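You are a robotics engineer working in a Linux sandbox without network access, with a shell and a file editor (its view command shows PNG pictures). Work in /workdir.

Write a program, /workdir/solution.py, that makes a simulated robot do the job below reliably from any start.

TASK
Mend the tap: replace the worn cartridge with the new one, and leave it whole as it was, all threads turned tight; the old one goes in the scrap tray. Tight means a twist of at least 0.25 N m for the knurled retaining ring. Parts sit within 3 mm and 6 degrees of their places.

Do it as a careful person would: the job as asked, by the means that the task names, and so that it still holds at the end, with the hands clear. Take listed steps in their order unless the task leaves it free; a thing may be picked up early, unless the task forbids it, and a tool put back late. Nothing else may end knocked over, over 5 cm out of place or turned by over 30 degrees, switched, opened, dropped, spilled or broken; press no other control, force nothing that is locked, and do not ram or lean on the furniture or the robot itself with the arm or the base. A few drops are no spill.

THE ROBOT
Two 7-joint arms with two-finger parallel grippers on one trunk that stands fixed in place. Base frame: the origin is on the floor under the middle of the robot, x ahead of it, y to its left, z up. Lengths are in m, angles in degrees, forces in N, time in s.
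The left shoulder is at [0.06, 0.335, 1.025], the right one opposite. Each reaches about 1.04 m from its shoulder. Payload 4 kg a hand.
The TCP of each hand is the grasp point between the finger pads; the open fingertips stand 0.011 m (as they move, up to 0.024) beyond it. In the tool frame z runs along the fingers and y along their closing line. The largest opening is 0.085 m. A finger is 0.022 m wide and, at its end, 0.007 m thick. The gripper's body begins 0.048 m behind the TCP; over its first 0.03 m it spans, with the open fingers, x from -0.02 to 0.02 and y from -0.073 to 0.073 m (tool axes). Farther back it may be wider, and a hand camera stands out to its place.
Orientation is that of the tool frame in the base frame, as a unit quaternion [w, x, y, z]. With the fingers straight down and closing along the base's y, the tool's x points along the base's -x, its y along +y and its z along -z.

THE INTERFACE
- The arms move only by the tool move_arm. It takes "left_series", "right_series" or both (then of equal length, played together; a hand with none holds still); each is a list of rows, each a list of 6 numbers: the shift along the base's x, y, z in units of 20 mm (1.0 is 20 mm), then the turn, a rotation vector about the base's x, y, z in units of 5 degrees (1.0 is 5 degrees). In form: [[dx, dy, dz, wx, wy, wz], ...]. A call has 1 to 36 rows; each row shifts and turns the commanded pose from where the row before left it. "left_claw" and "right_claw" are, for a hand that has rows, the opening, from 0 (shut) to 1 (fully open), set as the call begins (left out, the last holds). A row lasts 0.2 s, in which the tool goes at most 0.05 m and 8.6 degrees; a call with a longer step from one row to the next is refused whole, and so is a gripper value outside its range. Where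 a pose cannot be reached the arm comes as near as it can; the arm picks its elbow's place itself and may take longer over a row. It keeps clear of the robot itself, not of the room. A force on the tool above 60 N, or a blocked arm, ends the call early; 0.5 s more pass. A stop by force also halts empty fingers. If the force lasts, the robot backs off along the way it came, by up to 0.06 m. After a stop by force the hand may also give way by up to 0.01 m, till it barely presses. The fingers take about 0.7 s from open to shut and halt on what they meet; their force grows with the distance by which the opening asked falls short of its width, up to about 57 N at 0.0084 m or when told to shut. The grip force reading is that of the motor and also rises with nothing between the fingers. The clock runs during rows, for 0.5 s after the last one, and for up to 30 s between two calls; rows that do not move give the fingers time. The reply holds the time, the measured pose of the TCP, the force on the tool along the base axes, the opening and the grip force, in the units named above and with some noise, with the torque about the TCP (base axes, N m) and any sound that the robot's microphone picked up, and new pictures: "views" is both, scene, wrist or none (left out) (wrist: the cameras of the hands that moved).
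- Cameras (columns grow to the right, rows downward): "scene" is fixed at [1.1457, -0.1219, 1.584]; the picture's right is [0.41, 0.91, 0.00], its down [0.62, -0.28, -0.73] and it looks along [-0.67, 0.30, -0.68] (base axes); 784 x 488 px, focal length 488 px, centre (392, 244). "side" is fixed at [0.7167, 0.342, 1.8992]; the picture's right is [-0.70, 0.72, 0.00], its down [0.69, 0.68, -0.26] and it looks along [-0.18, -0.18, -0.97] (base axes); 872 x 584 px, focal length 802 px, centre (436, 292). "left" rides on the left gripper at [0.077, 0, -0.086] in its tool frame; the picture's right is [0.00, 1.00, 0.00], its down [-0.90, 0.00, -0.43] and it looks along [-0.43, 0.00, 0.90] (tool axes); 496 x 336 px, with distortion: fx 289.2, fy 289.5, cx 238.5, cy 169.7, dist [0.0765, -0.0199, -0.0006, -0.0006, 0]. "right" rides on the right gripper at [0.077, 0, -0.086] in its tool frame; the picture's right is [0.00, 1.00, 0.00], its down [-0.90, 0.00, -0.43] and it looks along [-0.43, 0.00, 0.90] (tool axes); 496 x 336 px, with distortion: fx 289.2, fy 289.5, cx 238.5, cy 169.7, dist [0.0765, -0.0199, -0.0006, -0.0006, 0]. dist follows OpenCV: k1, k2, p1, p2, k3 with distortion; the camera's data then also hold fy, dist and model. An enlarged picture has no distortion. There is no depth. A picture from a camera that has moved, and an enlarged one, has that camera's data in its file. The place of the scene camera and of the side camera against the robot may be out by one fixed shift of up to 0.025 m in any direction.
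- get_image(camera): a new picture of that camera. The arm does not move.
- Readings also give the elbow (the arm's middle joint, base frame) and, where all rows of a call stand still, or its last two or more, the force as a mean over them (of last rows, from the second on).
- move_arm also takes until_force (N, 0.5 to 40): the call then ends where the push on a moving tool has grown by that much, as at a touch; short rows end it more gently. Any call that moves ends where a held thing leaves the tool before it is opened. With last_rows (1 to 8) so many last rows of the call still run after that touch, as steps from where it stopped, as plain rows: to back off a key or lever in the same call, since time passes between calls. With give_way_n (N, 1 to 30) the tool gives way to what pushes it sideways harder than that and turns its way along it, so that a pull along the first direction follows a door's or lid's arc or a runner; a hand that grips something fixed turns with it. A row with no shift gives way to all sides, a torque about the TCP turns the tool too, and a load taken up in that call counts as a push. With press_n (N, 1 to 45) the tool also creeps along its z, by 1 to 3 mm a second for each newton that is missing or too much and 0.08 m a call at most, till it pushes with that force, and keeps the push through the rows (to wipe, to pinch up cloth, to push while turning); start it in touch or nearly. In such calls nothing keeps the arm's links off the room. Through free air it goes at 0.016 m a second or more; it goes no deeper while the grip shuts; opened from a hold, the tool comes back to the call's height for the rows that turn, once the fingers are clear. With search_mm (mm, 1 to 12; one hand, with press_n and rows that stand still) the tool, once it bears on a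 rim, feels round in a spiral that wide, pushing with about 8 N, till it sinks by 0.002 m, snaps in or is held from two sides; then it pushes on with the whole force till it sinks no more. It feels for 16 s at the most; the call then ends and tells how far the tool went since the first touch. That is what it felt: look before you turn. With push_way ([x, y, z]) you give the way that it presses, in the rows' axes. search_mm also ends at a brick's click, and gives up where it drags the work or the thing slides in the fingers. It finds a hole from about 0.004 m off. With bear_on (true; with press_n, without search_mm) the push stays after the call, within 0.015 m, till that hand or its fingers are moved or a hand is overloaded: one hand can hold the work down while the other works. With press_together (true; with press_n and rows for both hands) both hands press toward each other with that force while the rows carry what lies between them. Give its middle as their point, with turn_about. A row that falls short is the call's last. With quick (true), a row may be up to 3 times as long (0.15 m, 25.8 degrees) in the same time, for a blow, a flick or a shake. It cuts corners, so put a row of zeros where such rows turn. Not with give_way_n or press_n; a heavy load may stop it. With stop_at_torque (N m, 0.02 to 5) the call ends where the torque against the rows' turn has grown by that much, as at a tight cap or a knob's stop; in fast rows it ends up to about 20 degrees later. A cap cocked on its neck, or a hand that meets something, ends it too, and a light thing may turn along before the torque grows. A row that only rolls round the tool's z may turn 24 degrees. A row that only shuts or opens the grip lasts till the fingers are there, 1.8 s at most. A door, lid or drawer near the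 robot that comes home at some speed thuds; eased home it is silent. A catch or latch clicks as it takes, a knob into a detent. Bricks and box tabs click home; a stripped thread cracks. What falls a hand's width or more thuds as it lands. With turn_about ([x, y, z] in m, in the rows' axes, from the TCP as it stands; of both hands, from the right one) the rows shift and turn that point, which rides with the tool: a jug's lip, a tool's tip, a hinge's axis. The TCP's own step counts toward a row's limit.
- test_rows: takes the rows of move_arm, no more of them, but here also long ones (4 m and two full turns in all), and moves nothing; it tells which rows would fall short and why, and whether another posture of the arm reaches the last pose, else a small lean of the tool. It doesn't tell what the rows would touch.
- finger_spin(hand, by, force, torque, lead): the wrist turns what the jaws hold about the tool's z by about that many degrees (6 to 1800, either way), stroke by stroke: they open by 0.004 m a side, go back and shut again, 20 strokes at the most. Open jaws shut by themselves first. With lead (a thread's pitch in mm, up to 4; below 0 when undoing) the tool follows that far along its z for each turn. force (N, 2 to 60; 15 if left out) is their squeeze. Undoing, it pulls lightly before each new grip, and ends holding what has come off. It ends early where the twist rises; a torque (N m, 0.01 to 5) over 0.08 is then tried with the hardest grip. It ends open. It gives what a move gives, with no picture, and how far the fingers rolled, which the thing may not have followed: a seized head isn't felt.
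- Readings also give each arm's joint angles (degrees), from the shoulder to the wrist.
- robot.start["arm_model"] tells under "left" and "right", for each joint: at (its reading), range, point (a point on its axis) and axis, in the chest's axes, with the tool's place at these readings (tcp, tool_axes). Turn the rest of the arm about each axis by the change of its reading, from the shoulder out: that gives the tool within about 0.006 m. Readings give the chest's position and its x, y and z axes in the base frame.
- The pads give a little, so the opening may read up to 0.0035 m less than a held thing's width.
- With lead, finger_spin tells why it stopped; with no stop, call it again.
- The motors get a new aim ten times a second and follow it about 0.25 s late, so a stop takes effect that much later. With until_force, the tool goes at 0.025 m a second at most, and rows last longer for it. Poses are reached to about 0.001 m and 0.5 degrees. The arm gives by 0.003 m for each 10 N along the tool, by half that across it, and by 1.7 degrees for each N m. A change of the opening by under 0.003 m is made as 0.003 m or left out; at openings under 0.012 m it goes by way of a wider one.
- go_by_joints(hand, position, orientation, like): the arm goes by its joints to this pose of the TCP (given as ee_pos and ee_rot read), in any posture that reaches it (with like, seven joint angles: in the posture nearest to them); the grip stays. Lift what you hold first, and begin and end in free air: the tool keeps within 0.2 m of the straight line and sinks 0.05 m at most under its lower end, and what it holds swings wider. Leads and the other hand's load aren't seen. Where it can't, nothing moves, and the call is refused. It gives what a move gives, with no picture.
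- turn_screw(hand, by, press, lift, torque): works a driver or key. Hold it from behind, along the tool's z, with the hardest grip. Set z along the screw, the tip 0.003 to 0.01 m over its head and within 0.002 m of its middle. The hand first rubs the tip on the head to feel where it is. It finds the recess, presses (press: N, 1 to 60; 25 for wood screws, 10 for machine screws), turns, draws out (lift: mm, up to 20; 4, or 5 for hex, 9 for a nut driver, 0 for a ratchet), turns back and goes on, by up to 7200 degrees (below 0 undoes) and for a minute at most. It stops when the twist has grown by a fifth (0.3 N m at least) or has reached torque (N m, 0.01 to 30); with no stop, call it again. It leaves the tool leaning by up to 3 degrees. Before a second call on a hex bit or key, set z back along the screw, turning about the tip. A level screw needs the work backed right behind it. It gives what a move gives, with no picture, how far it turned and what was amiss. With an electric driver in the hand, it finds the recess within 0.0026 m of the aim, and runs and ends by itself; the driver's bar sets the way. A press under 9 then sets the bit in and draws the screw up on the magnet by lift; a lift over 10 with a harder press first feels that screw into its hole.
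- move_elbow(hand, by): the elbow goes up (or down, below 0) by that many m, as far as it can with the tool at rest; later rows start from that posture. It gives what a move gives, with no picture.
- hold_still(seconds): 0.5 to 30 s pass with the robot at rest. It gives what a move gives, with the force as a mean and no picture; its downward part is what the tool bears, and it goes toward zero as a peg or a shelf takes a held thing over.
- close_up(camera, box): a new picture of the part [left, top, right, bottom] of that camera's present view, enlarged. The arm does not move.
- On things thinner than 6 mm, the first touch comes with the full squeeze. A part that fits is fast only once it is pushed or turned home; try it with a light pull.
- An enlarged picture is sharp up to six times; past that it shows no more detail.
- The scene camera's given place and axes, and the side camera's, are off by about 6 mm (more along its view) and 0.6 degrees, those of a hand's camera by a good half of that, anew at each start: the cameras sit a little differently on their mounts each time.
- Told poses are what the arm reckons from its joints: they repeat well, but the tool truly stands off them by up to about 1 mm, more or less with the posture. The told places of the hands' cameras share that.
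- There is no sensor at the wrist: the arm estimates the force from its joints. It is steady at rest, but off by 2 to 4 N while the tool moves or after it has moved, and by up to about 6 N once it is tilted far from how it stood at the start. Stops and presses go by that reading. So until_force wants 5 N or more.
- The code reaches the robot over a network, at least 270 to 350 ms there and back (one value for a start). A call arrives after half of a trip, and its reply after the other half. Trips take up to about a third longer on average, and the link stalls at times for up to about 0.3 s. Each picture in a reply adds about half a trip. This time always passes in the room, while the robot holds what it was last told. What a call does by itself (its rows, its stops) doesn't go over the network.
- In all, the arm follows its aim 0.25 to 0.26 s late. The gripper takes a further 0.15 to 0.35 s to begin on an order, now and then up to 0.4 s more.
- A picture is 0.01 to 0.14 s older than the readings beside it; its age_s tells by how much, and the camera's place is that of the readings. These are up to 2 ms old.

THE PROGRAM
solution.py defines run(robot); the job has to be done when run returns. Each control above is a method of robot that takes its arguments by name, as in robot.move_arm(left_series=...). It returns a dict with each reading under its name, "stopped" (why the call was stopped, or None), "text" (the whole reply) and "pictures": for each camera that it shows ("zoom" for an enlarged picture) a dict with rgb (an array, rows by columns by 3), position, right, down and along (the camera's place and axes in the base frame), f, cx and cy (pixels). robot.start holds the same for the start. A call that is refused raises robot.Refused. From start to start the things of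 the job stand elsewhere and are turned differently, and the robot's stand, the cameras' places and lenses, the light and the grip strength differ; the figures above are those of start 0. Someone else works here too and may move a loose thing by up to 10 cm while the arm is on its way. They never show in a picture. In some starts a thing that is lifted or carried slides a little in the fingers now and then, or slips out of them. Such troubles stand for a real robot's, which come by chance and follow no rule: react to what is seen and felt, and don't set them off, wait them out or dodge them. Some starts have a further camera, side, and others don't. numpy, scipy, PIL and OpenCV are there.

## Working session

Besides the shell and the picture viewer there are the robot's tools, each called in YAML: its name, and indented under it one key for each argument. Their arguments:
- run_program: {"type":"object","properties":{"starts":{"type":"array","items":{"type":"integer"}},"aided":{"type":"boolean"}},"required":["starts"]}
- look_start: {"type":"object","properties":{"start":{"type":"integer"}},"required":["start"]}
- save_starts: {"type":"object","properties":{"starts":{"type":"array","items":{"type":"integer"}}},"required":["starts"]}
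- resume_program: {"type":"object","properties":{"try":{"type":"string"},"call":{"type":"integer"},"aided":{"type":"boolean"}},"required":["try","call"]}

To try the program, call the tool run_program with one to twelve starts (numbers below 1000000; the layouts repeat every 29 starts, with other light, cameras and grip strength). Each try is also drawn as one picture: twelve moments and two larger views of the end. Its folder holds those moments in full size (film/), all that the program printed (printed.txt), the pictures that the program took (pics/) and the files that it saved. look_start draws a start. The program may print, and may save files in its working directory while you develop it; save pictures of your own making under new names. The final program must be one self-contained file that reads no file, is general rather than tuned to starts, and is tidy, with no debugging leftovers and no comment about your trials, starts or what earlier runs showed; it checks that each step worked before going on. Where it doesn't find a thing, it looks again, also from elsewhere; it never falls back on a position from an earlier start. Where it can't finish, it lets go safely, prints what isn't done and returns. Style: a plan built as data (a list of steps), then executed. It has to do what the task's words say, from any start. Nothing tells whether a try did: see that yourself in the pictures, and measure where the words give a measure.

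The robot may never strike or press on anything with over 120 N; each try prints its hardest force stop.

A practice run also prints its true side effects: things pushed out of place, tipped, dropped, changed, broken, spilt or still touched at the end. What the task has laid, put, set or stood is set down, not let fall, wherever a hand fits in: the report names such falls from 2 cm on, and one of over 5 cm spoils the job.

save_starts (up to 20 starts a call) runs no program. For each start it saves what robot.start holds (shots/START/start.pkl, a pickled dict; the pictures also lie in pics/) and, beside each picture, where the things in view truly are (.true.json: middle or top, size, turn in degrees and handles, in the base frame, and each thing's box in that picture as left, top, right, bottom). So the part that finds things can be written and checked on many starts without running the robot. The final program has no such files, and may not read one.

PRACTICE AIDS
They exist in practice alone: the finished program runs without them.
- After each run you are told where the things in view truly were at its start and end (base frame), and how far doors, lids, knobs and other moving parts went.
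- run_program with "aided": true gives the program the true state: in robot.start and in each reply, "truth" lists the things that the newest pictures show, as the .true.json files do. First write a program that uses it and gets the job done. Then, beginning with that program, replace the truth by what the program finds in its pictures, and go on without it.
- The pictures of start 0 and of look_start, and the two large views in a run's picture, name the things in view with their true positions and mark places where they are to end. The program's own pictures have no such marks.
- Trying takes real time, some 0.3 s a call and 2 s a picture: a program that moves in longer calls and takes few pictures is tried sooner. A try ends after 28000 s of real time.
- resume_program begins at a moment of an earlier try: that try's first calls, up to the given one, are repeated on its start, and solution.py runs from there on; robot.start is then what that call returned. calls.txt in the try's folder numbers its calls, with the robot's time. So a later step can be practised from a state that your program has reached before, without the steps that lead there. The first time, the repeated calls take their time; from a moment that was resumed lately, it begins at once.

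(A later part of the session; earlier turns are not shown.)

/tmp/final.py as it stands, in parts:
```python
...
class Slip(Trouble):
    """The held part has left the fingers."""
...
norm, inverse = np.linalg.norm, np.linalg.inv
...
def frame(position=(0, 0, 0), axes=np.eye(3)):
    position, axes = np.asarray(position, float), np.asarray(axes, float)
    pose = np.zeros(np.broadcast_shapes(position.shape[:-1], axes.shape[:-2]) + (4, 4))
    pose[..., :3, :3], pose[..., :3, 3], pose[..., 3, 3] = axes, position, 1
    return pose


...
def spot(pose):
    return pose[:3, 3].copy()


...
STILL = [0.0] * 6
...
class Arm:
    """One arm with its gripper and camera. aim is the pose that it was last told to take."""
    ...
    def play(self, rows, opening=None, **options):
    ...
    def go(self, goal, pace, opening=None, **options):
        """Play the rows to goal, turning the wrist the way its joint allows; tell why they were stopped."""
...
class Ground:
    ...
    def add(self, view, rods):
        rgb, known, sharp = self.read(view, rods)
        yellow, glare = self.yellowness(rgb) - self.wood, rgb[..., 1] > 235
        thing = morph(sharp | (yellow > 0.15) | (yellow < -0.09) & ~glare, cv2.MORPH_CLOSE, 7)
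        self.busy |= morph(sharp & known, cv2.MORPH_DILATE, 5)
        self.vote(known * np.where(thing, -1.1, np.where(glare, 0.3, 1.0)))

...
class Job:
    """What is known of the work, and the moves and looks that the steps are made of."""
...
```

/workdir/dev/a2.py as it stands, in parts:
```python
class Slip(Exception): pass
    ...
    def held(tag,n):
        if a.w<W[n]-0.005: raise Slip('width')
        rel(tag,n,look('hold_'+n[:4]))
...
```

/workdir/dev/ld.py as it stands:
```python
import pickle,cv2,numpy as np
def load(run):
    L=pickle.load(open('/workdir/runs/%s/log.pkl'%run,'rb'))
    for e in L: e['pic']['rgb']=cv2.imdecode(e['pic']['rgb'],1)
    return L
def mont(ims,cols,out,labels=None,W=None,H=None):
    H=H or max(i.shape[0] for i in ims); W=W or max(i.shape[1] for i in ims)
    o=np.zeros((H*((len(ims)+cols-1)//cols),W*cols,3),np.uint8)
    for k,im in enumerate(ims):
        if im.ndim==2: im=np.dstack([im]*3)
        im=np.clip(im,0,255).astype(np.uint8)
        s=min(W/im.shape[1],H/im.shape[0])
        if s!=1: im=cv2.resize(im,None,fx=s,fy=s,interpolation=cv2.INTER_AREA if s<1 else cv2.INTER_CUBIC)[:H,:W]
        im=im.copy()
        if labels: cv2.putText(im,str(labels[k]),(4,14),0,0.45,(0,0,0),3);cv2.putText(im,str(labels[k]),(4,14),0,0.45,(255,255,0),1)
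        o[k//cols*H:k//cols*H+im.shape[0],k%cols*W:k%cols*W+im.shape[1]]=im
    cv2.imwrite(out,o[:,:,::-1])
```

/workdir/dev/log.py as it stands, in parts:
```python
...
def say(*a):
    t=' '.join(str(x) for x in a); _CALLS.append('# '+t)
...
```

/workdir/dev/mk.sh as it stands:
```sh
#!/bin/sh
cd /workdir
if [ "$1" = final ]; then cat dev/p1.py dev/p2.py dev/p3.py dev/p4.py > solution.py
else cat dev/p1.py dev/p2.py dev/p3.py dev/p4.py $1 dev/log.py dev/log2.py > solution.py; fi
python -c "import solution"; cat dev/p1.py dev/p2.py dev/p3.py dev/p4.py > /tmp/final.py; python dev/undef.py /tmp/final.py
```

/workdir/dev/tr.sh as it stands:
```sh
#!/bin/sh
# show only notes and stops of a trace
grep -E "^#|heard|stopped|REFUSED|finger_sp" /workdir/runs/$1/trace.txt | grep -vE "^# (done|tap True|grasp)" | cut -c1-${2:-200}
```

View /tmp/v/m.png

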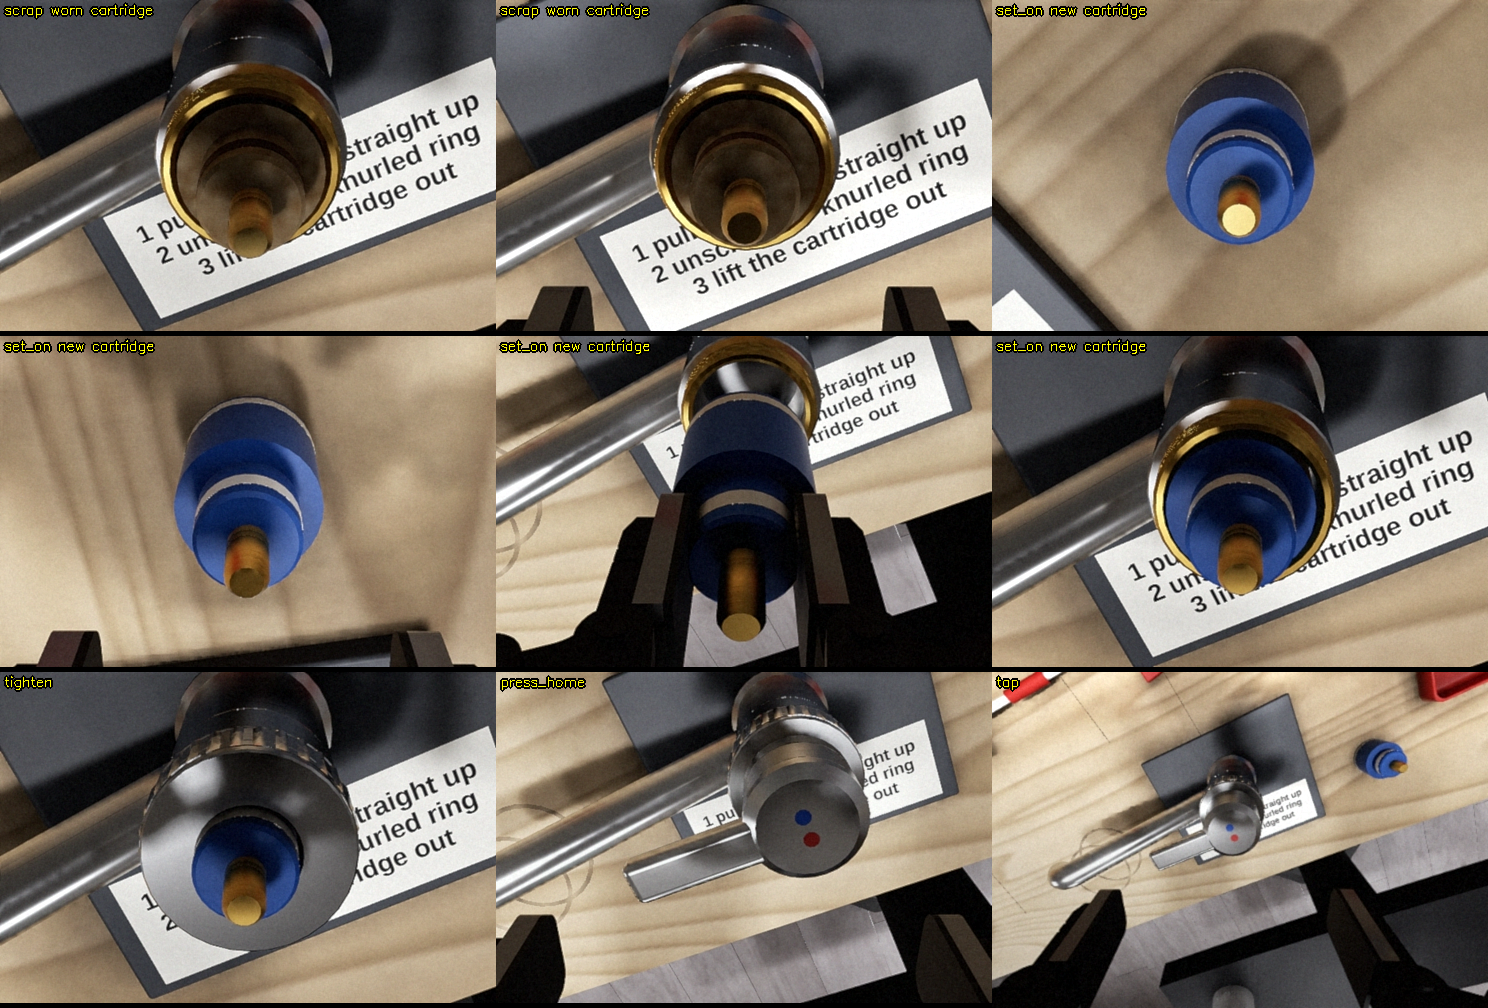

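```bash
cd /workdir && cat > dev/x3.py <<'EOF'


# ---- practice only: let parts fall in mid-carry to exercise the recovery
import random as _rnd
_RG=_rnd.Random(); _DONE=set(); _ARMED=[None]
_carry0=Job.carry; _move0=Arm.move; _init0=Job.__init__
def _init1(j,robot):
    _init0(j,robot); _RG.seed(str(robot.start['left_ee_pos'])+str(robot.start['right_ee_pos'])+str(robot.start['left_ft_force'])+'SALT'); _DONE.clear()
Job.__init__=_init1
def _carry(j,tool):
    key=_TAG[0]
    if key not in _DONE and key!='recover':
        _DONE.add(key)
        if _RG.random()<0.75: _ARMED[0]=[_RG.choice([0,1,1,2,2]),_RG.random(),j.held.width]
    try: _carry0(j,tool)
    finally: _ARMED[0]=None
def _move(arm,goal,*a,**k):
    if _ARMED[0]:
        n,f,w=_ARMED[0]; _ARMED[0][0]-=1
        if n==0:
            _ARMED[0]=None; way=spot(goal)-spot(arm.aim)
            arm.go(frame(spot(arm.aim)+f*way,arm.aim[:3,:3]),0.02)
            step=way/max(norm(way),1e-6)*min(0.015,(1-f)*norm(way)/3)/0.02
            arm.play([np.r_[step,0,0,0]]*3+[STILL],w+0.014)
            say('DROP at',np.round(spot(arm.pose),3).tolist())
            raise Slip('dropped on purpose')
    return _move0(arm,goal,*a,**k)
Job.carry=_carry; Arm.move=_move
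EOF
sh dev/mk.sh dev/x3.py | tail -3
```

```text
unused globals ['run']
unused methods []
long lines []
```

run_program:
  starts: [35,38,39,40,42,44]
  aided: true

```text
start 35: the program ran to its end; ended at 922 s after 538 calls; force stops 0; side effects: none; picture: runs/029_start35/film.png
truly, at the start (base frame, m): new cartridge middle [0.554, 0.126, 0.885], turned 150.0 degrees; knurled retaining ring middle [0.595, 0.27, 0.962], turned -90.0 degrees; mixer handle middle [0.595, 0.291, 0.991], turned -90.0 degrees; mixer tap scrap top [0.596, 0.015, 0.854], turned -82.0 degrees; scrap tray middle [0.596, 0.015, 0.864], turned -82.0 degrees; mixer tap middle [0.58, 0.321, 0.912], turned -90.0 degrees; vice jaw middle [0.82, -0.071, 0.931], slid to 0.03 (shut 0.0, open 0.06)
truly, at the end (base frame, m): new cartridge middle [0.595, 0.269, 0.963], turned -158.0 degrees; knurled retaining ring middle [0.156, 0.08, 0.056], turned -74.0 degrees; mixer handle middle [0.661, 0.379, 0.867], turned 157.0 degrees; worn cartridge middle [0.596, 0.017, 0.89], turned -77.0 degrees; mixer tap scrap top [0.596, 0.015, 0.854], turned -82.0 degrees
truly, parts that move: vice jaw slides from 0 (shut) to 60 (open) mm: 30 at the start, 30 to 30 on the way, 30 at the end; handles drawer slides from 0 (shut) to 359 (open) mm: 0 at the start, 0 to 0 on the way, 0 at the end; appliance tester switch turns from 0 (shut) to 24 (open) degrees: -0 at the start, -0 to -0 on the way, -0 at the end; appliance test button slides from 0 (shut) to 4 (open) mm: -0 at the start, -0 to -0 on the way, -0 at the end; vice handle turns from 0 (shut) to 3600 (open) degrees: 1800 at the start, 1800 to 1800 on the way, 1800 at the end; heat gun switch turns from 0 (shut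) to 24 (open) degrees: -0 at the start, -0 to -0 on the way, -0 at the end; abrasives drawer slides from 0 (shut) to 359 (open) mm: 0 at the start, 0 to 0 on the way, 0 at the end; palm sander switch turns from 0 (shut) to 24 (open) degrees: 0 at the start, 0 to 0 on the way, 0 at the end
pull the handle off: dropped on purpose
put the worn cartridge in the scrap tray: dropped on purpose
put the new cartridge in: dropped on purpose
set the ring on: dropped on purpose
set the ring on: the ring is no longer where it was seen
set the ring on: the ring is no longer where it was seen
set the ring on: the fingers cannot get at the ring
set the ring on: the fingers cannot get at the ring
set the ring on: the fingers cannot get at the ring
set the ring on: the ring is no longer where it was seen
set the ring on: the ring is no longer where it was seen
not done: set the ring on; screw the ring down; tighten the ring; set the handle on; press the handle home; take the hands clear

start 38: the program ran to its end; ended at 837 s after 462 calls; force stops 0; side effects: mixer tap worn was dropped, not set down; picture: runs/029_start38/film.png
truly, at the start (base frame, m): new cartridge middle [0.636, -0.357, 0.885], turned -103.0 degrees; knurled retaining ring middle [0.645, -0.23, 0.962], turned -90.0 degrees; mixer handle middle [0.645, -0.209, 0.991], turned -90.0 degrees; mixer tap scrap top [0.643, -0.497, 0.854], turned -83.0 degrees; water hammer damper middle [0.59, 0.205, 0.896], turned -90.0 degrees; mixer tap middle [0.63, -0.179, 0.912], turned -90.0 degrees; damper holder middle [0.59, 0.205, 0.858], turned -90.0 degrees; green handwheel middle [0.585, 0.278, 0.861], turned -90.0 degrees; stop end middle [0.685, 0.23, 0.866], turned -90.0 degrees;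 spotlight with spliced lead middle [0.801, -0.081, 0.88], turned -86.0 degrees
truly, at the end (base frame, m): new cartridge middle [0.645, -0.23, 0.963], turned -90.0 degrees; knurled retaining ring middle [0.782, -0.384, 0.86], turned 173.0 degrees; mixer handle middle [0.656, 0.037, 0.867], turned 164.0 degrees; worn cartridge middle [0.673, -0.45, 0.883], turned -115.0 degrees; mixer tap scrap top [0.647, -0.495, 0.854], turned -84.0 degrees
truly, parts that move: handles drawer slides from 0 (shut) to 359 (open) mm: 0 at the start, 0 to 0 on the way, 0 at the end; vice jaw slides from 0 (shut) to 60 (open) mm: 30 at the start, 30 to 30 on the way, 30 at the end; appliance tester switch turns from 0 (shut) to 24 (open) degrees: -0 at the start, -0 to -0 on the way, -0 at the end; appliance test button slides from 0 (shut) to 4 (open) mm: -0 at the start, -0 to -0 on the way, -0 at the end; vice handle turns from 0 (shut) to 3600 (open) degrees: 1800 at the start, 1800 to 1800 on the way, 1800 at the end; abrasives drawer slides from 0 (shut) to 359 (open) mm: 0 at the start, 0 to 0 on the way, 0 at the end; heat gun switch turns from 0 (shut) to 24 (open) degrees: -0 at the start, -0 to -0 on the way, -0 at the end
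unscrew the ring: it slipped out of the fingers
unscrew the ring: dropped on purpose
put the worn cartridge in the scrap tray: dropped on purpose
put the new cartridge in: dropped on purpose
put the new cartridge in: it slipped out of the fingers
set the ring on: dropped on purpose
set the ring on: the ring is no longer where it was seen
set the ring on: the ring is no longer where it was seen
set the ring on: the ring is no longer where it was seen
set the ring on: the ring is no longer where it was seen
set the ring on: the ring is no longer where it was seen
set the ring on: the ring is no longer where it was seen
set the ring on: the ring is no longer where it was seen
not done: set the ring on; screw the ring down; tighten the ring; set the handle on; press the handle home; take the hands clear

start 39: the program ran to its end; ended at 1109 s after 663 calls; force stops 0; side effects: mixer tap worn was dropped, not set down; mixer tap ring was dropped, not set down; mixer tap lever was dropped, not set down; picture: runs/029_start39/film.png
truly, at the start (base frame, m): new cartridge middle [0.452, -0.307, 0.885], turned -41.0 degrees; knurled retaining ring middle [0.545, -0.18, 0.962], turned -90.0 degrees; mixer handle middle [0.545, -0.159, 0.991], turned -90.0 degrees; mixer tap scrap top [0.541, -0.434, 0.854], turned -77.0 degrees; mixer tap middle [0.53, -0.129, 0.912], turned -90.0 degrees; water hammer damper middle [0.49, 0.255, 0.896], turned -90.0 degrees; spotlight with spliced lead middle [0.701, -0.031, 0.88], turned -86.0 degrees; damper holder middle [0.49, 0.255, 0.858], turned -90.0 degrees; stop end middle [0.585, 0.28, 0.866], turned -90.0 degrees; green handwheel middle [0.485, 0.328, 0.861], turned -90.0 degrees; scrap tray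 middle [0.541, -0.434, 0.864], turned -77.0 degrees; appliance valve middle [0.578, 0.341, 0.881], turned -65.0 degrees
truly, at the end (base frame, m): new cartridge middle [0.546, -0.18, 0.963], turned 68.0 degrees; knurled retaining ring middle [0.636, -0.328, 0.86], turned -85.0 degrees; mixer handle middle [0.511, -0.223, 0.879], turned -7.0 degrees; worn cartridge middle [0.548, -0.465, 0.872], turned 122.0 degrees; mixer tap scrap top [0.539, -0.435, 0.854], turned -76.0 degrees; yellow handwheel middle [0.485, 0.46, 0.861], turned -90.0 degrees
truly, parts that move: handles drawer slides from 0 (shut) to 359 (open) mm: 0 at the start, 0 to 0 on the way, 0 at the end; vice jaw slides from 0 (shut) to 60 (open) mm: 30 at the start, 30 to 30 on the way, 30 at the end; appliance tester switch turns from 0 (shut) to 24 (open) degrees: -0 at the start, -0 to -0 on the way, -0 at the end; appliance test button slides from 0 (shut) to 4 (open) mm: -0 at the start, -0 to -0 on the way, -0 at the end; vice handle turns from 0 (shut) to 3600 (open) degrees: 1800 at the start, 1800 to 1800 on the way, 1800 at the end; heat gun switch turns from 0 (shut) to 24 (open) degrees: -0 at the start, -0 to -0 on the way, -0 at the end; abrasives drawer slides from 0 (shut) to 359 (open) mm: 0 at the start, 0 to 0 on the way, 0 at the end
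pull the handle off: dropped on purpose
unscrew the ring: dropped on purpose
put the worn cartridge in the scrap tray: dropped on purpose
put the new cartridge in: dropped on purpose
put the new cartridge in: it slipped out of the fingers
set the ring on: dropped on purpose
set the ring on: the ring is no longer where it was seen
set the ring on: the ring is no longer where it was seen
set the ring on: the fingers have missed the ring
set the ring on: the ring is no longer where it was seen
set the ring on: the ring is no longer where it was seen
set the ring on: the fingers met something on their way to the ring
set the ring on: it slipped out of the fingers
not done: set the ring on; screw the ring down; tighten the ring; set the handle on; press the handle home; take the hands clear

start 40: the program ran to its end; ended at 996 s after 469 calls; force stops 0; side effects: none; picture: runs/029_start40/film.png
truly, at the start (base frame, m): new cartridge middle [0.584, 0.036, 0.885], turned -158.0 degrees; knurled retaining ring middle [0.595, 0.17, 0.962], turned -90.0 degrees; mixer handle middle [0.595, 0.191, 0.991], turned -90.0 degrees; mixer tap scrap top [0.588, -0.104, 0.854], turned -113.0 degrees; scrap tray middle [0.588, -0.104, 0.864], turned -113.0 degrees; mixer tap middle [0.58, 0.221, 0.912], turned -90.0 degrees
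truly, at the end (base frame, m): new cartridge middle [0.595, 0.169, 0.963], turned -87.0 degrees; knurled retaining ring middle [0.595, 0.17, 0.962], turned -68.0 degrees; mixer handle middle [0.602, 0.326, 0.867], turned -158.0 degrees; worn cartridge middle [0.586, -0.099, 0.871], turned -130.0 degrees; mixer tap scrap top [0.588, -0.104, 0.854], turned -113.0 degrees; water hammer damper middle [0.54, 0.605, 0.896], turned -90.0 degrees
truly, parts that move: handles drawer slides from 0 (shut) to 359 (open) mm: 0 at the start, 0 to 0 on the way, 0 at the end; vice jaw slides from 0 (shut) to 60 (open) mm: 30 at the start, 30 to 30 on the way, 30 at the end; appliance tester switch turns from 0 (shut) to 24 (open) degrees: -0 at the start, -0 to -0 on the way, -0 at the end; appliance test button slides from 0 (shut) to 4 (open) mm: -0 at the start, -0 to -0 on the way, -0 at the end; vice handle turns from 0 (shut) to 3600 (open) degrees: 1800 at the start, 1800 to 1800 on the way, 1800 at the end; heat gun switch turns from 0 (shut) to 24 (open) degrees: -0 at the start, -0 to -0 on the way, -0 at the end; abrasives drawer slides from 0 (shut) to 359 (open) mm: 0 at the start, 0 to 0 on the way, 0 at the end
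pull the handle off: dropped on purpose
put the worn cartridge in the scrap tray: dropped on purpose
put the new cartridge in: dropped on purpose
set the ring on: dropped on purpose
the ring holds a twist of 0.47 N m
set the handle on: the fingers cannot get at the handle
set the handle on: the fingers cannot get at the handle
set the handle on: the fingers cannot get at the handle
set the handle on: the fingers cannot get at the handle
set the handle on: the fingers cannot get at the handle
set the handle on: the fingers cannot get at the handle
set the handle on: the fingers cannot get at the handle
set the handle on: the fingers cannot get at the handle
not done: set the handle on; press the handle home; take the hands clear

start 42: the program ran to its end; ended at 453 s after 235 calls; force stops 0; side effects: none; picture: runs/029_start42/film.png
truly, at the start (base frame, m): new cartridge middle [0.529, -0.45, 0.885], turned 68.0 degrees; knurled retaining ring middle [0.595, -0.23, 0.962], turned -90.0 degrees; mixer handle middle [0.595, -0.209, 0.991], turned -90.0 degrees; mixer tap scrap top [0.649, -0.511, 0.854], turned -160.0 degrees; mixer tap middle [0.58, -0.179, 0.912], turned -90.0 degrees; water hammer damper middle [0.54, 0.205, 0.896], turned -90.0 degrees; scrap tray middle [0.649, -0.511, 0.864], turned -160.0 degrees; damper holder middle [0.54, 0.205, 0.858], turned -90.0 degrees
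truly, at the end (base frame, m): new cartridge middle [0.607, -0.362, 0.868], turned 86.0 degrees; knurled retaining ring middle [0.676, -0.159, 0.86], turned -23.0 degrees; mixer handle middle [0.55, -0.367, 0.866], turned -61.0 degrees; worn cartridge middle [0.65, -0.511, 0.89], turned -93.0 degrees; mixer tap scrap top [0.649, -0.511, 0.854], turned -160.0 degrees
truly, parts that move: handles drawer slides from 0 (shut) to 359 (open) mm: 0 at the start, 0 to 0 on the way, 0 at the end; vice jaw slides from 0 (shut) to 60 (open) mm: 30 at the start, 30 to 30 on the way, 30 at the end; appliance tester switch turns from 0 (shut) to 24 (open) degrees: -0 at the start, -0 to -0 on the way, -0 at the end; appliance test button slides from 0 (shut) to 4 (open) mm: -0 at the start, -0 to -0 on the way, -0 at the end; vice handle turns from 0 (shut) to 3600 (open) degrees: 1800 at the start, 1800 to 1800 on the way, 1800 at the end; wedges drawer slides from 0 (shut) to 133 (open) mm: 0 at the start, 0 to 0 on the way, 0 at the end; odds drawer slides from 0 (shut) to 133 (open) mm: 0 at the start, 0 to 0 on the way, 0 at the end; abrasives drawer slides from 0 (shut) to 359 (open) mm: 0 at the start, 0 to 0 on the way, 0 at the end
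pull the handle off: dropped on purpose
unscrew the ring: dropped on purpose
put the worn cartridge in the scrap tray: dropped on purpose
put the new cartridge in: dropped on purpose
put the new cartridge in: the fingers cannot get at the new cartridge
put the new cartridge in: the fingers cannot get at the new cartridge
put the new cartridge in: the fingers cannot get at the new cartridge
put the new cartridge in: the fingers cannot get at the new cartridge
put the new cartridge in: the fingers cannot get at the new cartridge
put the new cartridge in: the fingers cannot get at the new cartridge
put the new cartridge in: the fingers cannot get at the new cartridge
not done: put the new cartridge in; set the ring on; screw the ring down; tighten the ring; set the handle on; press the handle home; take the hands clear

start 44: the program ran to its end; ended at 1113 s after 479 calls; force stops 0; side effects: none; picture: runs/029_start44/film.png
truly, at the start (base frame, m): new cartridge middle [0.562, 0.124, 0.885], turned 123.0 degrees; knurled retaining ring middle [0.645, 0.32, 0.962], turned -90.0 degrees; mixer handle middle [0.645, 0.341, 0.991], turned -90.0 degrees; mixer tap scrap top [0.682, 0.079, 0.854], turned -69.0 degrees; mixer tap middle [0.63, 0.371, 0.912], turned -90.0 degrees; scrap tray middle [0.682, 0.079, 0.864], turned -69.0 degrees
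truly, at the end (base frame, m): new cartridge middle [0.562, 0.124, 0.885], turned 123.0 degrees; knurled retaining ring middle [0.645, 0.32, 0.962], turned -90.0 degrees; mixer handle middle [0.617, 0.443, 0.87], turned 108.0 degrees; worn cartridge middle [0.645, 0.32, 0.963], turned -90.0 degrees; mixer tap scrap top [0.682, 0.079, 0.854], turned -69.0 degrees
truly, parts that move: handles drawer slides from 0 (shut) to 359 (open) mm: 0 at the start, 0 to 0 on the way, 0 at the end; vice jaw slides from 0 (shut) to 60 (open) mm: 30 at the start, 30 to 30 on the way, 30 at the end; appliance tester switch turns from 0 (shut) to 24 (open) degrees: -0 at the start, -0 to -0 on the way, -0 at the end; vice handle turns from 0 (shut) to 3600 (open) degrees: 1800 at the start, 1800 to 1800 on the way, 1800 at the end; abrasives drawer slides from 0 (shut) to 359 (open) mm: 0 at the start, 0 to 0 on the way, 0 at the end
pull the handle off: dropped on purpose
pull the handle off: the handle is not to be seen
pull the handle off: the handle is not to be seen
pull the handle off: the handle is not to be seen
pull the handle off: the handle is not to be seen
pull the handle off: the handle is not to be seen
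pull the handle off: the handle is not to be seen
pull the handle off: the handle is not to be seen
not done: pull the handle off; unscrew the ring; put the worn cartridge in the scrap tray; put the new cartridge in; set the ring on; screw the ring down; tighten the ring; set the handle on; press the handle home; take the hands clear
```

```bash
cd /workdir && for s in 35 38; do echo "== $s"; sh dev/tr.sh 029_start$s 230 | grep -vE "route|STEP rec|tray cover|^# place|^# held" | sed -n '/STEP set_on ring/,$p' | head -48; done
```

```text
== 35
# STEP set_on ring after call 232
# find ring [0.79] [0.6383, 0.5214, 0.85] tilt 0.0 err [-0.7, 0.4, -0.2] true tilt 0 
# choice ring twist 0 lean 0 crowd 0.001
# pin  ring [0.75] [0.6382, 0.5213, 0.8505] tilt 0.0 err [-0.8, 0.3, 0.3] true tilt 0 
246 t501 move_arm series=[-17.7, -11.4, -0.0, 0.0, 0.0, 0.0] claw=0.747 -> [0.5937, 0.2695, 1.0395] y-179.9 l0.6 F[1.2, 1.1, -1.4] Tz0.09 w0.0635 g0 j3 20 ['heard: thud']
# DROP at [0.594, 0.27, 1.04]
# set the ring on: dropped on purpose
247 t504 move_arm series=[0.0, 0.0, 0.0, 0.0, 0.0, 0.0] claw=0.888 -> [0.5939, 0.2697, 1.0396] y-179.8 l0.6 F[1.3, 1.1, -1.4] Tz0.10 w0.0756 g0 j3 20 ['heard: thud']
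# STEP set_on ring after call 248
# search ring calls 54 140s [0.4966, 0.3025, 0.8894] tilt 92.2 err [350.4, 222.6, 833.1] true tilt 180 [(0.51, 92, [0.505, 0.303, 0.889]), (0.5, 98, [0.601, 0.335, 0.877]), (0.46, 92, [0.506, 0.233, 0.889])]
# choice ring twist 5 lean 38 crowd 0.057
# pin  ring [0.38] None 
# set the ring on: the ring is no longer where it was seen
# STEP set_on ring after call 309
# find ring [0.24] None 
# search ring calls 21 52s [0.4959, 0.3136, 0.8752] tilt 92.8 err [349.7, 233.7, 818.7] true tilt 180 [(0.67, 92, [0.505, 0.314, 0.875]), (0.66, 92, [0.505, 0.303, 0.876]), (0.66, 87, [0.527, 0.228, 0.875])]
# choice ring twist 3 lean 34 crowd 0.063
# pin  ring [0.39] None 
# set the ring on: the ring is no longer where it was seen
# STEP set_on ring after call 337
# find ring [0.24] None 
# search ring calls 19 47s [0.5809, 0.3101, 0.8806] tilt 96.1 err [415.2, 230.0, 823.6] true tilt 180 [(0.75, 96, [0.572, 0.31, 0.88]), (0.74, 87, [0.527, 0.256, 0.877]), (0.73, 92, [0.505, 0.306, 0.877])]
# set the ring on: the fingers cannot get at the ring
# STEP set_on ring after call 357
# find ring [0.22] None 
# search ring calls 35 89s [0.5882, 0.3241, 0.909] tilt 83.2 err [422.5, 244.0, 854.1] true tilt 180 [(0.59, 83, [0.58, 0.324, 0.91]), (0.5, 98, [0.593, 0.319, 0.904]), (0.47, 91, [0.526, 0.306, 0.874])]
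# set the ring on: the fingers cannot get at the ring
# STEP set_on ring after call 393
# find ring [0.35] None 
# search ring calls 42 102s [0.5818, 0.3508, 0.8946] tilt 97.1 err [435.5, 271.5, 837.4] true tilt 180 [(0.54, 97, [0.59, 0.351, 0.894]), (0.47, 90, [0.582, 0.332, 0.902]), (0.46, 93, [0.543, 0.355, 0.885])]
# set the ring on: the fingers cannot get at the ring
# STEP set_on ring after call 436
# find ring [0.4] None 
# search ring calls 49 125s [0.7366, 0.2951, 0.8808] tilt 94.1 err [571.0, 213.7, 824.1] true tilt 180 [(0.5, 94, [0.728, 0.294, 0.88]), (0.48, 89, [0.641, 0.329, 0.896]), (0.48, 92, [0.541, 0.335, 0.885])]
# choice ring twist 12 lean 2 crowd 0.039
# pin  ring [0.23] None 
# set the ring on: the ring is no longer where it was seen
# STEP set_on ring after call 492
# find ring [0.33] None 
# search ring calls 37 69s [0.7515, 0.2735, 0.868] tilt 93.6 err [585.9, 192.1, 811.4] true tilt 180 [(0.61, 93, [0.743, 0.272, 0.868]), (0.59, 86, [0.721, 0.275, 0.869]), (0.46, 89, [0.731, 0.273, 0.881])]
# choice ring twist 13 lean 2 crowd 0.074
# pin  ring [0.16] None 
# set the ring on: the ring is no longer where it was seen
# STEP stand_clear after call 536
# not done: set the ring on; screw the ring down; tighten the ring; set the handle on; press the handle home; take the hands clear
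== 38
# STEP set_on ring after call 328
# find ring [0.72] [0.7362, -0.3958, 0.8504] tilt 0.2 err [-0.8, 0.2, 0.2] true tilt 0 
# choice ring twist 0 lean 6 crowd 0.002
# pin  ring [0.76] [0.736, -0.3962, 0.8505] tilt 0.2 err [-1.0, -0.2, 0.3] true tilt 0 
342 t665 move_arm series=[-21.4, 7.3, -0.1, 0.0, 0.0, 0.0] claw=0.747 -> [0.6436, -0.2309, 1.0393] y-173.0 l6.4 F[0.4, -0.7, -0.1] Tz0.15 w0.0636 g0 j3 -4 ['heard: thud']
# DROP at [0.644, -0.231, 1.039]
# set the ring on: dropped on purpose
# STEP set_on ring after call 344
# search ring calls 49 84s [0.8155, -0.2721, 0.8752] tilt 93.8 err [24.4, 108.4, 14.6] true tilt 180 [(0.69, 93, [0.808, -0.275, 0.875]), (0.66, 86, [0.79, -0.292, 0.876]), (0.65, 91, [0.806, -0.305, 0.874])]
# choice ring twist 16 lean 14 crowd 0.054
# pin  ring [0.26] None 
# set the ring on: the ring is no longer where it was seen
# STEP set_on ring after call 400
# find ring [0.56] [0.8052, -0.2937, 0.8756] tilt 88.6 err [14.1, 86.8, 15.8] true tilt 180 
# choice ring twist 18 lean 50 crowd 0.097
# pin  ring [0.24] None 
# set the ring on: the ring is no longer where it was seen
# STEP set_on ring after call 410
# find ring [0.67] [0.8169, -0.3046, 0.8756] tilt 87.6 err [25.8, 75.9, 16.0] true tilt 180 
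# choice ring twist 19 lean 50 crowd 0.092
# pin  ring [0.23] None 
# set the ring on: the ring is no longer where it was seen
# STEP set_on ring after call 420
# find ring [0.68] [0.8178, -0.3055, 0.8755] tilt 86.4 err [26.7, 75.0, 16.1] true tilt 180 
# choice ring twist 19 lean 50 crowd 0.092
# pin  ring [0.2] None 
# set the ring on: the ring is no longer where it was seen
# STEP set_on ring after call 430
# find ring [0.65] [0.8242, -0.2931, 0.8755] tilt 88.3 err [33.0, 87.4, 15.8] true tilt 180 
# choice ring twist 18 lean 50 crowd 0.085
# pin  ring [0.25] None 
# set the ring on: the ring is no longer where it was seen
# STEP set_on ring after call 440
# find ring [0.66] [0.8268, -0.2975, 0.8756] tilt 90.6 err [35.7, 83.0, 15.5] true tilt 180 
# choice ring twist 18 lean 14 crowd 0.034
# pin  ring [0.29] None 
# set the ring on: the ring is no longer where it was seen
# STEP set_on ring after call 450
# find ring [0.67] [0.827, -0.2976, 0.8757] tilt 90.4 err [35.8, 82.9, 15.6] true tilt 180 
# choice ring twist 18 lean 14 crowd 0.034
# pin  ring [0.26] None 
# set the ring on: the ring is no longer where it was seen
# STEP stand_clear after call 460
# not done: set the ring on; screw the ring down; tighten the ring; set the handle on; press the handle home; take the hands clear
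```

```bash
cd /workdir && cat /tmp/m1.py; ls runs/029_start35/film
```

```text
import sys; sys.path.insert(0,'/workdir/dev')
from ld import *
L=load(sys.argv[1]); idx=[int(a) for a in sys.argv[3:]]
mont([L[i]['pic']['rgb'] for i in idx],int(sys.argv[2]),'/tmp/v/m.png',['%d %s'%(i,L[i]['tag']) for i in idx],496,336)
00_0s.png
01_45s.png
02_72s.png
03_108s.png
04_157s.png
05_225s.png
06_293s.png
07_413s.png
08_567s.png
09_744s.png
10_825s.png
11_922s.png
```

```bash
cd /workdir && for s in 39 40 42 44; do echo "== $s"; sh dev/tr.sh 029_start$s 200 | grep -E "DROP|search|cannot|slipped|missed|met some|longer|choice|pin .*None" | uniq | head -34; done
```

```text
== 39
# DROP at [0.632, -0.26, 0.998]
# search handle calls 43 148s [0.5318, -0.2262, 0.8962] tilt 179.8 err [-0.1, -1.0, 0.3] true tilt 180 yaw err 0.9 [(0.61, 179, [0.511, -0.224, 0.871]), (0.5, 178, [0.523, -0.207, 0.87]), (0.5, 172, [
# DROP at [0.612, -0.202, 1.037]
# search ring calls 15 26s [0.709, -0.2015, 0.8565] tilt 14.6 err [0.4, -0.4, -0.0] true tilt 14 [(0.75, 14, [0.711, -0.201, 0.865]), (0.51, 169, [0.711, -0.202, 0.866]), (0.43, 9, [0.545, -0.181, 0.9
# DROP at [0.546, -0.416, 1.005]
# choice new cartridge twist 60 lean 0 crowd 0.019
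# DROP at [0.608, -0.268, 1.053]
# search new cartridge calls 12 18s [0.5684, -0.3008, 0.868] tilt 90.3 err [0.2, -1.7, -0.1] true tilt 90 [(0.82, 90, [0.549, -0.326, 0.868]), (0.39, 89, [0.562, -0.309, 0.868]), (0.25, 4, [0.565, -0.
# choice new cartridge twist 49 lean -18 crowd 0.022
# choice new cartridge twist -93 lean -34 crowd 0.038
# put the new cartridge in: it slipped out of the fingers
# search new cartridge calls 12 21s [0.6448, -0.2956, 0.8683] tilt 90.4 err [0.8, -0.6, 0.1] true tilt 90 [(0.77, 90, [0.645, -0.327, 0.868]), (0.41, 89, [0.645, -0.306, 0.868]), (0.19, 4, [0.649, -0.
# choice new cartridge twist 86 lean -6 crowd 0.001
# choice new cartridge twist -92 lean -34 crowd 0.036
# choice new cartridge twist 0 lean 0 crowd 0.000
# choice ring twist 80 lean 0 crowd 0.016
# DROP at [0.563, -0.178, 1.042]
# search ring calls 47 77s [0.6877, -0.2399, 0.8759] tilt 94.4 err [28.4, 223.2, 6.1] true tilt 158 [(0.52, 94, [0.696, -0.24, 0.875]), (0.51, 80, [0.545, -0.114, 0.906]), (0.48, 81, [0.697, -0.156, 0
# choice ring twist -8 lean -2 crowd 0.062
# pin  ring [0.25] None 
# set the ring on: the ring is no longer where it was seen
# search ring calls 43 68s [0.5822, -0.2474, 0.8706] tilt 83.6 err [-86.7, 205.9, 2.7] true tilt 158 [(0.55, 83, [0.582, -0.256, 0.872]), (0.52, 87, [0.59, -0.254, 0.889]), (0.51, 90, [0.703, -0.269, 
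# choice ring twist 81 lean 34 crowd 0.056
# pin  ring [0.34] None 
# set the ring on: the ring is no longer where it was seen
# search ring calls 55 101s [0.7103, -0.1637, 0.8709] tilt 95.6 err [31.6, 299.2, 0.9] true tilt 158 [(0.55, 95, [0.702, -0.164, 0.87]), (0.52, 93, [0.59, -0.239, 0.867]), (0.5, 99, [0.7, -0.155, 0.87
# choice ring twist -14 lean 22 crowd 0.081
# set the ring on: the fingers have missed the ring
# search ring calls 25 38s [0.7119, -0.1633, 0.8672] tilt 88.9 err [33.1, 299.6, -1.6] true tilt 158 [(0.59, 88, [0.703, -0.163, 0.867]), (0.58, 88, [0.704, -0.207, 0.864]), (0.58, 89, [0.704, -0.232,
# choice ring twist -14 lean 2 crowd 0.095
# pin  ring [0.33] None 
# set the ring on: the ring is no longer where it was seen
# search ring calls 25 39s [0.6862, -0.2562, 0.8734] tilt 89.1 err [27.0, 206.9, 4.5] true tilt 158 [(0.61, 89, [0.695, -0.256, 0.874]), (0.57, 88, [0.704, -0.222, 0.87]), (0.56, 90, [0.716, -0.198, 0
# choice ring twist -7 lean 46 crowd 0.078
== 40
# DROP at [0.644, 0.397, 1.023]
# search handle calls 12 45s [0.5825, 0.318, 0.8489] tilt 0.6 err [0.0, 0.3, -1.3] true tilt 0 yaw err 1.2 [(0.68, 0, [0.602, 0.326, 0.874]), (0.34, 171, [0.599, 0.326, 0.861]), (0.28, 90, [0.749, 0.4
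# DROP at [0.691, 0.096, 1.056]
# search worn cartridge calls 12 19s [0.6644, 0.1634, 0.8662] tilt 89.9 err [0.1, 0.1, -0.8] true tilt 90 [(0.83, 89, [0.678, 0.192, 0.866]), (0.25, 1, [0.666, 0.175, 0.878]), (0.22, 6, [0.68, 0.174, 
# choice worn cartridge twist -99 lean 18 crowd 0.100
# choice new cartridge twist -40 lean 0 crowd 0.022
# DROP at [0.584, 0.037, 0.998]
# search new cartridge calls 12 17s [0.5846, 0.0356, 0.85] tilt 0.1 err [-0.3, -0.4, -1.0] true tilt 0 [(0.85, 0, [0.585, 0.036, 0.881]), (0.2, 95, [0.578, 0.038, 0.867]), (0.0, 0, [0.532, 0.102, 0.88
# choice new cartridge twist -60 lean 0 crowd 0.022
# choice ring twist 20 lean 0 crowd 0.000
# DROP at [0.641, 0.422, 1.015]
# search ring calls 12 18s [0.648, 0.4339, 0.8492] tilt 1.3 err [0.8, -0.2, -1.0] true tilt 0 [(0.82, 1, [0.648, 0.434, 0.858]), (0.47, 166, [0.647, 0.435, 0.858])]
# choice ring twist 0 lean 0 crowd 0.000
# search handle calls 43 157s [0.5823, 0.3185, 0.8495] tilt 1.0 err [0.1, 0.1, -0.8] true tilt 0 yaw err -0.6 [(0.65, 1, [0.602, 0.326, 0.874]), (0.5, 179, [0.6, 0.329, 0.854]), (0.44, 79, [0.59, 0.25
# set the handle on: the fingers cannot get at the handle
# search handle calls 43 143s [0.5823, 0.3185, 0.8498] tilt 1.1 err [0.2, 0.1, -0.5] true tilt 0 yaw err -0.5 [(0.67, 0, [0.602, 0.326, 0.875]), (0.52, 179, [0.6, 0.33, 0.854]), (0.42, 84, [0.604, 0.2
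# set the handle on: the fingers cannot get at the handle
# search handle calls 43 138s [0.5825, 0.3183, 0.8496] tilt 0.7 err [0.2, -0.1, -0.6] true tilt 0 yaw err -0.5 [(0.7, 0, [0.602, 0.326, 0.875]), (0.54, 179, [0.6, 0.329, 0.854]), (0.4, 94, [0.507, 0.2
# set the handle on: the fingers cannot get at the handle
== 42
# DROP at [0.618, -0.396, 0.939]
# search handle calls 12 48s [0.5768, -0.3756, 0.8703] tilt 90.1 err [0.2, -1.6, -3.7] true tilt 90 yaw err -0.4 [(0.61, 90, [0.545, -0.372, 0.862]), (0.48, 92, [0.65, -0.467, 0.855]), (0.42, 87, [0.6
# DROP at [0.68, -0.201, 1.039]
# search ring calls 15 26s [0.6749, -0.1595, 0.8707] tilt 177.6 err [-1.5, -0.4, 0.9] true tilt 180 [(0.67, 177, [0.675, -0.159, 0.862]), (0.64, 9, [0.675, -0.159, 0.862]), (0.52, 84, [0.74, -0.262, 0
# DROP at [0.672, -0.345, 1.04]
# search worn cartridge calls 12 19s [0.6769, -0.3252, 0.8511] tilt 0.1 err [-1.1, -0.2, 0.1] true tilt 0 [(0.75, 0, [0.677, -0.325, 0.883]), (0.23, 91, [0.702, -0.322, 0.861]), (0.21, 92, [0.688, -0.
# choice worn cartridge twist -20 lean 0 crowd 0.000
# choice new cartridge twist 20 lean 0 crowd 0.022
# DROP at [0.681, -0.36, 1.057]
# search new cartridge calls 12 16s [0.6412, -0.3655, 0.8694] tilt 90.5 err [-0.7, -1.0, 1.1] true tilt 90 [(0.82, 90, [0.61, -0.363, 0.869]), (0.4, 89, [0.631, -0.365, 0.869]), (0.22, 89, [0.614, -0.
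# put the new cartridge in: the fingers cannot get at the new cartridge
== 44
# DROP at [0.693, 0.514, 1.027]
# search handle calls 61 236s [0.6975, 0.5143, 1.0026] tilt 12.1 err [82.4, 90.9, 151.1] true tilt 90 yaw err 147.2 [(0.5, 103, [0.639, 0.388, 0.878]), (0.45, 101, [0.637, 0.384, 0.864]), (0.44, 95, [
# search handle calls 60 205s [0.6975, 0.5143, 1.0026] tilt 12.1 err [82.4, 90.9, 151.1] true tilt 90 yaw err 147.2 [(0.53, 101, [0.559, 0.357, 0.874]), (0.45, 90, [0.609, 0.441, 0.866]), (0.41, 102, 
# search handle calls 60 211s [0.6975, 0.5143, 1.0026] tilt 12.1 err [82.4, 90.9, 151.1] true tilt 90 yaw err 147.2 [(0.51, 89, [0.609, 0.443, 0.864]), (0.47, 101, [0.638, 0.397, 0.876]), (0.44, 77, [
# search handle calls 60 207s [0.6975, 0.5143, 1.0026] tilt 12.1 err [82.4, 90.9, 151.1] true tilt 90 yaw err 147.2 [(0.51, 100, [0.559, 0.355, 0.874]), (0.48, 89, [0.608, 0.44, 0.865]), (0.37, 76, [0
# search handle calls 60 204s [0.6975, 0.5143, 1.0026] tilt 12.1 err [82.4, 90.9, 151.1] true tilt 90 yaw err 147.2 [(0.52, 101, [0.559, 0.356, 0.874]), (0.49, 89, [0.609, 0.442, 0.869]), (0.48, 101, 
# search handle calls 60 193s [0.6975, 0.5143, 1.0026] tilt 12.1 err [82.4, 90.9, 151.1] true tilt 90 yaw err 147.2 [(0.53, 100, [0.559, 0.357, 0.874]), (0.46, 89, [0.609, 0.443, 0.865]), (0.41, 102, 
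# search handle calls 60 188s [0.6975, 0.5143, 1.0026] tilt 12.1 err [82.4, 90.9, 151.1] true tilt 90 yaw err 147.2 [(0.42, 102, [0.637, 0.386, 0.869]), (0.4, 95, [0.652, 0.458, 0.856]), (0.4, 100, [0
```

```bash
cd /workdir && python - <<'EOF'
import sys; sys.path.insert(0,'/workdir/dev')
from ld import *
ims=[];lab=[]
for s in (38,39,40,42,44):
    L=load('029_start%d'%s)
    W=[(i,e) for i,e in enumerate(L) if not e['zoom'] and e['cam'] in('left','right')]
    if s==44: W=[w for w in W if w[0]<45]
    for i,e in (W[-3],W[-1]) if s!=44 else W[-8:-4]: ims.append(e['pic']['rgb']); lab.append('%d #%d'%(s,i))
mont(ims,3,'/tmp/v/m.png',lab)
EOF
```

```text
(no output)
```

```bash
cd /workdir && ls && ls dev && wc -l dev/p*.py && cat dev/mk.sh
```

```text
dev
pics
runs
shots
solution.py
start0
a1.py
a2.py
e1.py
e2.py
e3.py
e4.py
e5.py
e6.py
kin.py
ld.py
lib.py
lib2.py
log.py
log2.py
m.py
mk.sh
old
p1.py
p2.py
p3.py
p4.py
resume.txt
rs.py
tr.sh
undef.py
x1.py
x2.py
x3.py
  122 dev/p1.py
  406 dev/p2.py
  194 dev/p3.py
  837 dev/p4.py
 1559 total
#!/bin/sh
cd /workdir
if [ "$1" = final ]; then cat dev/p1.py dev/p2.py dev/p3.py dev/p4.py > solution.py
else cat dev/p1.py dev/p2.py dev/p3.py dev/p4.py $1 dev/log.py dev/log2.py > solution.py; fi
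python -c "import solution"; cat dev/p1.py dev/p2.py dev/p3.py dev/p4.py > /tmp/final.py; python dev/undef.py /tmp/final.py
```

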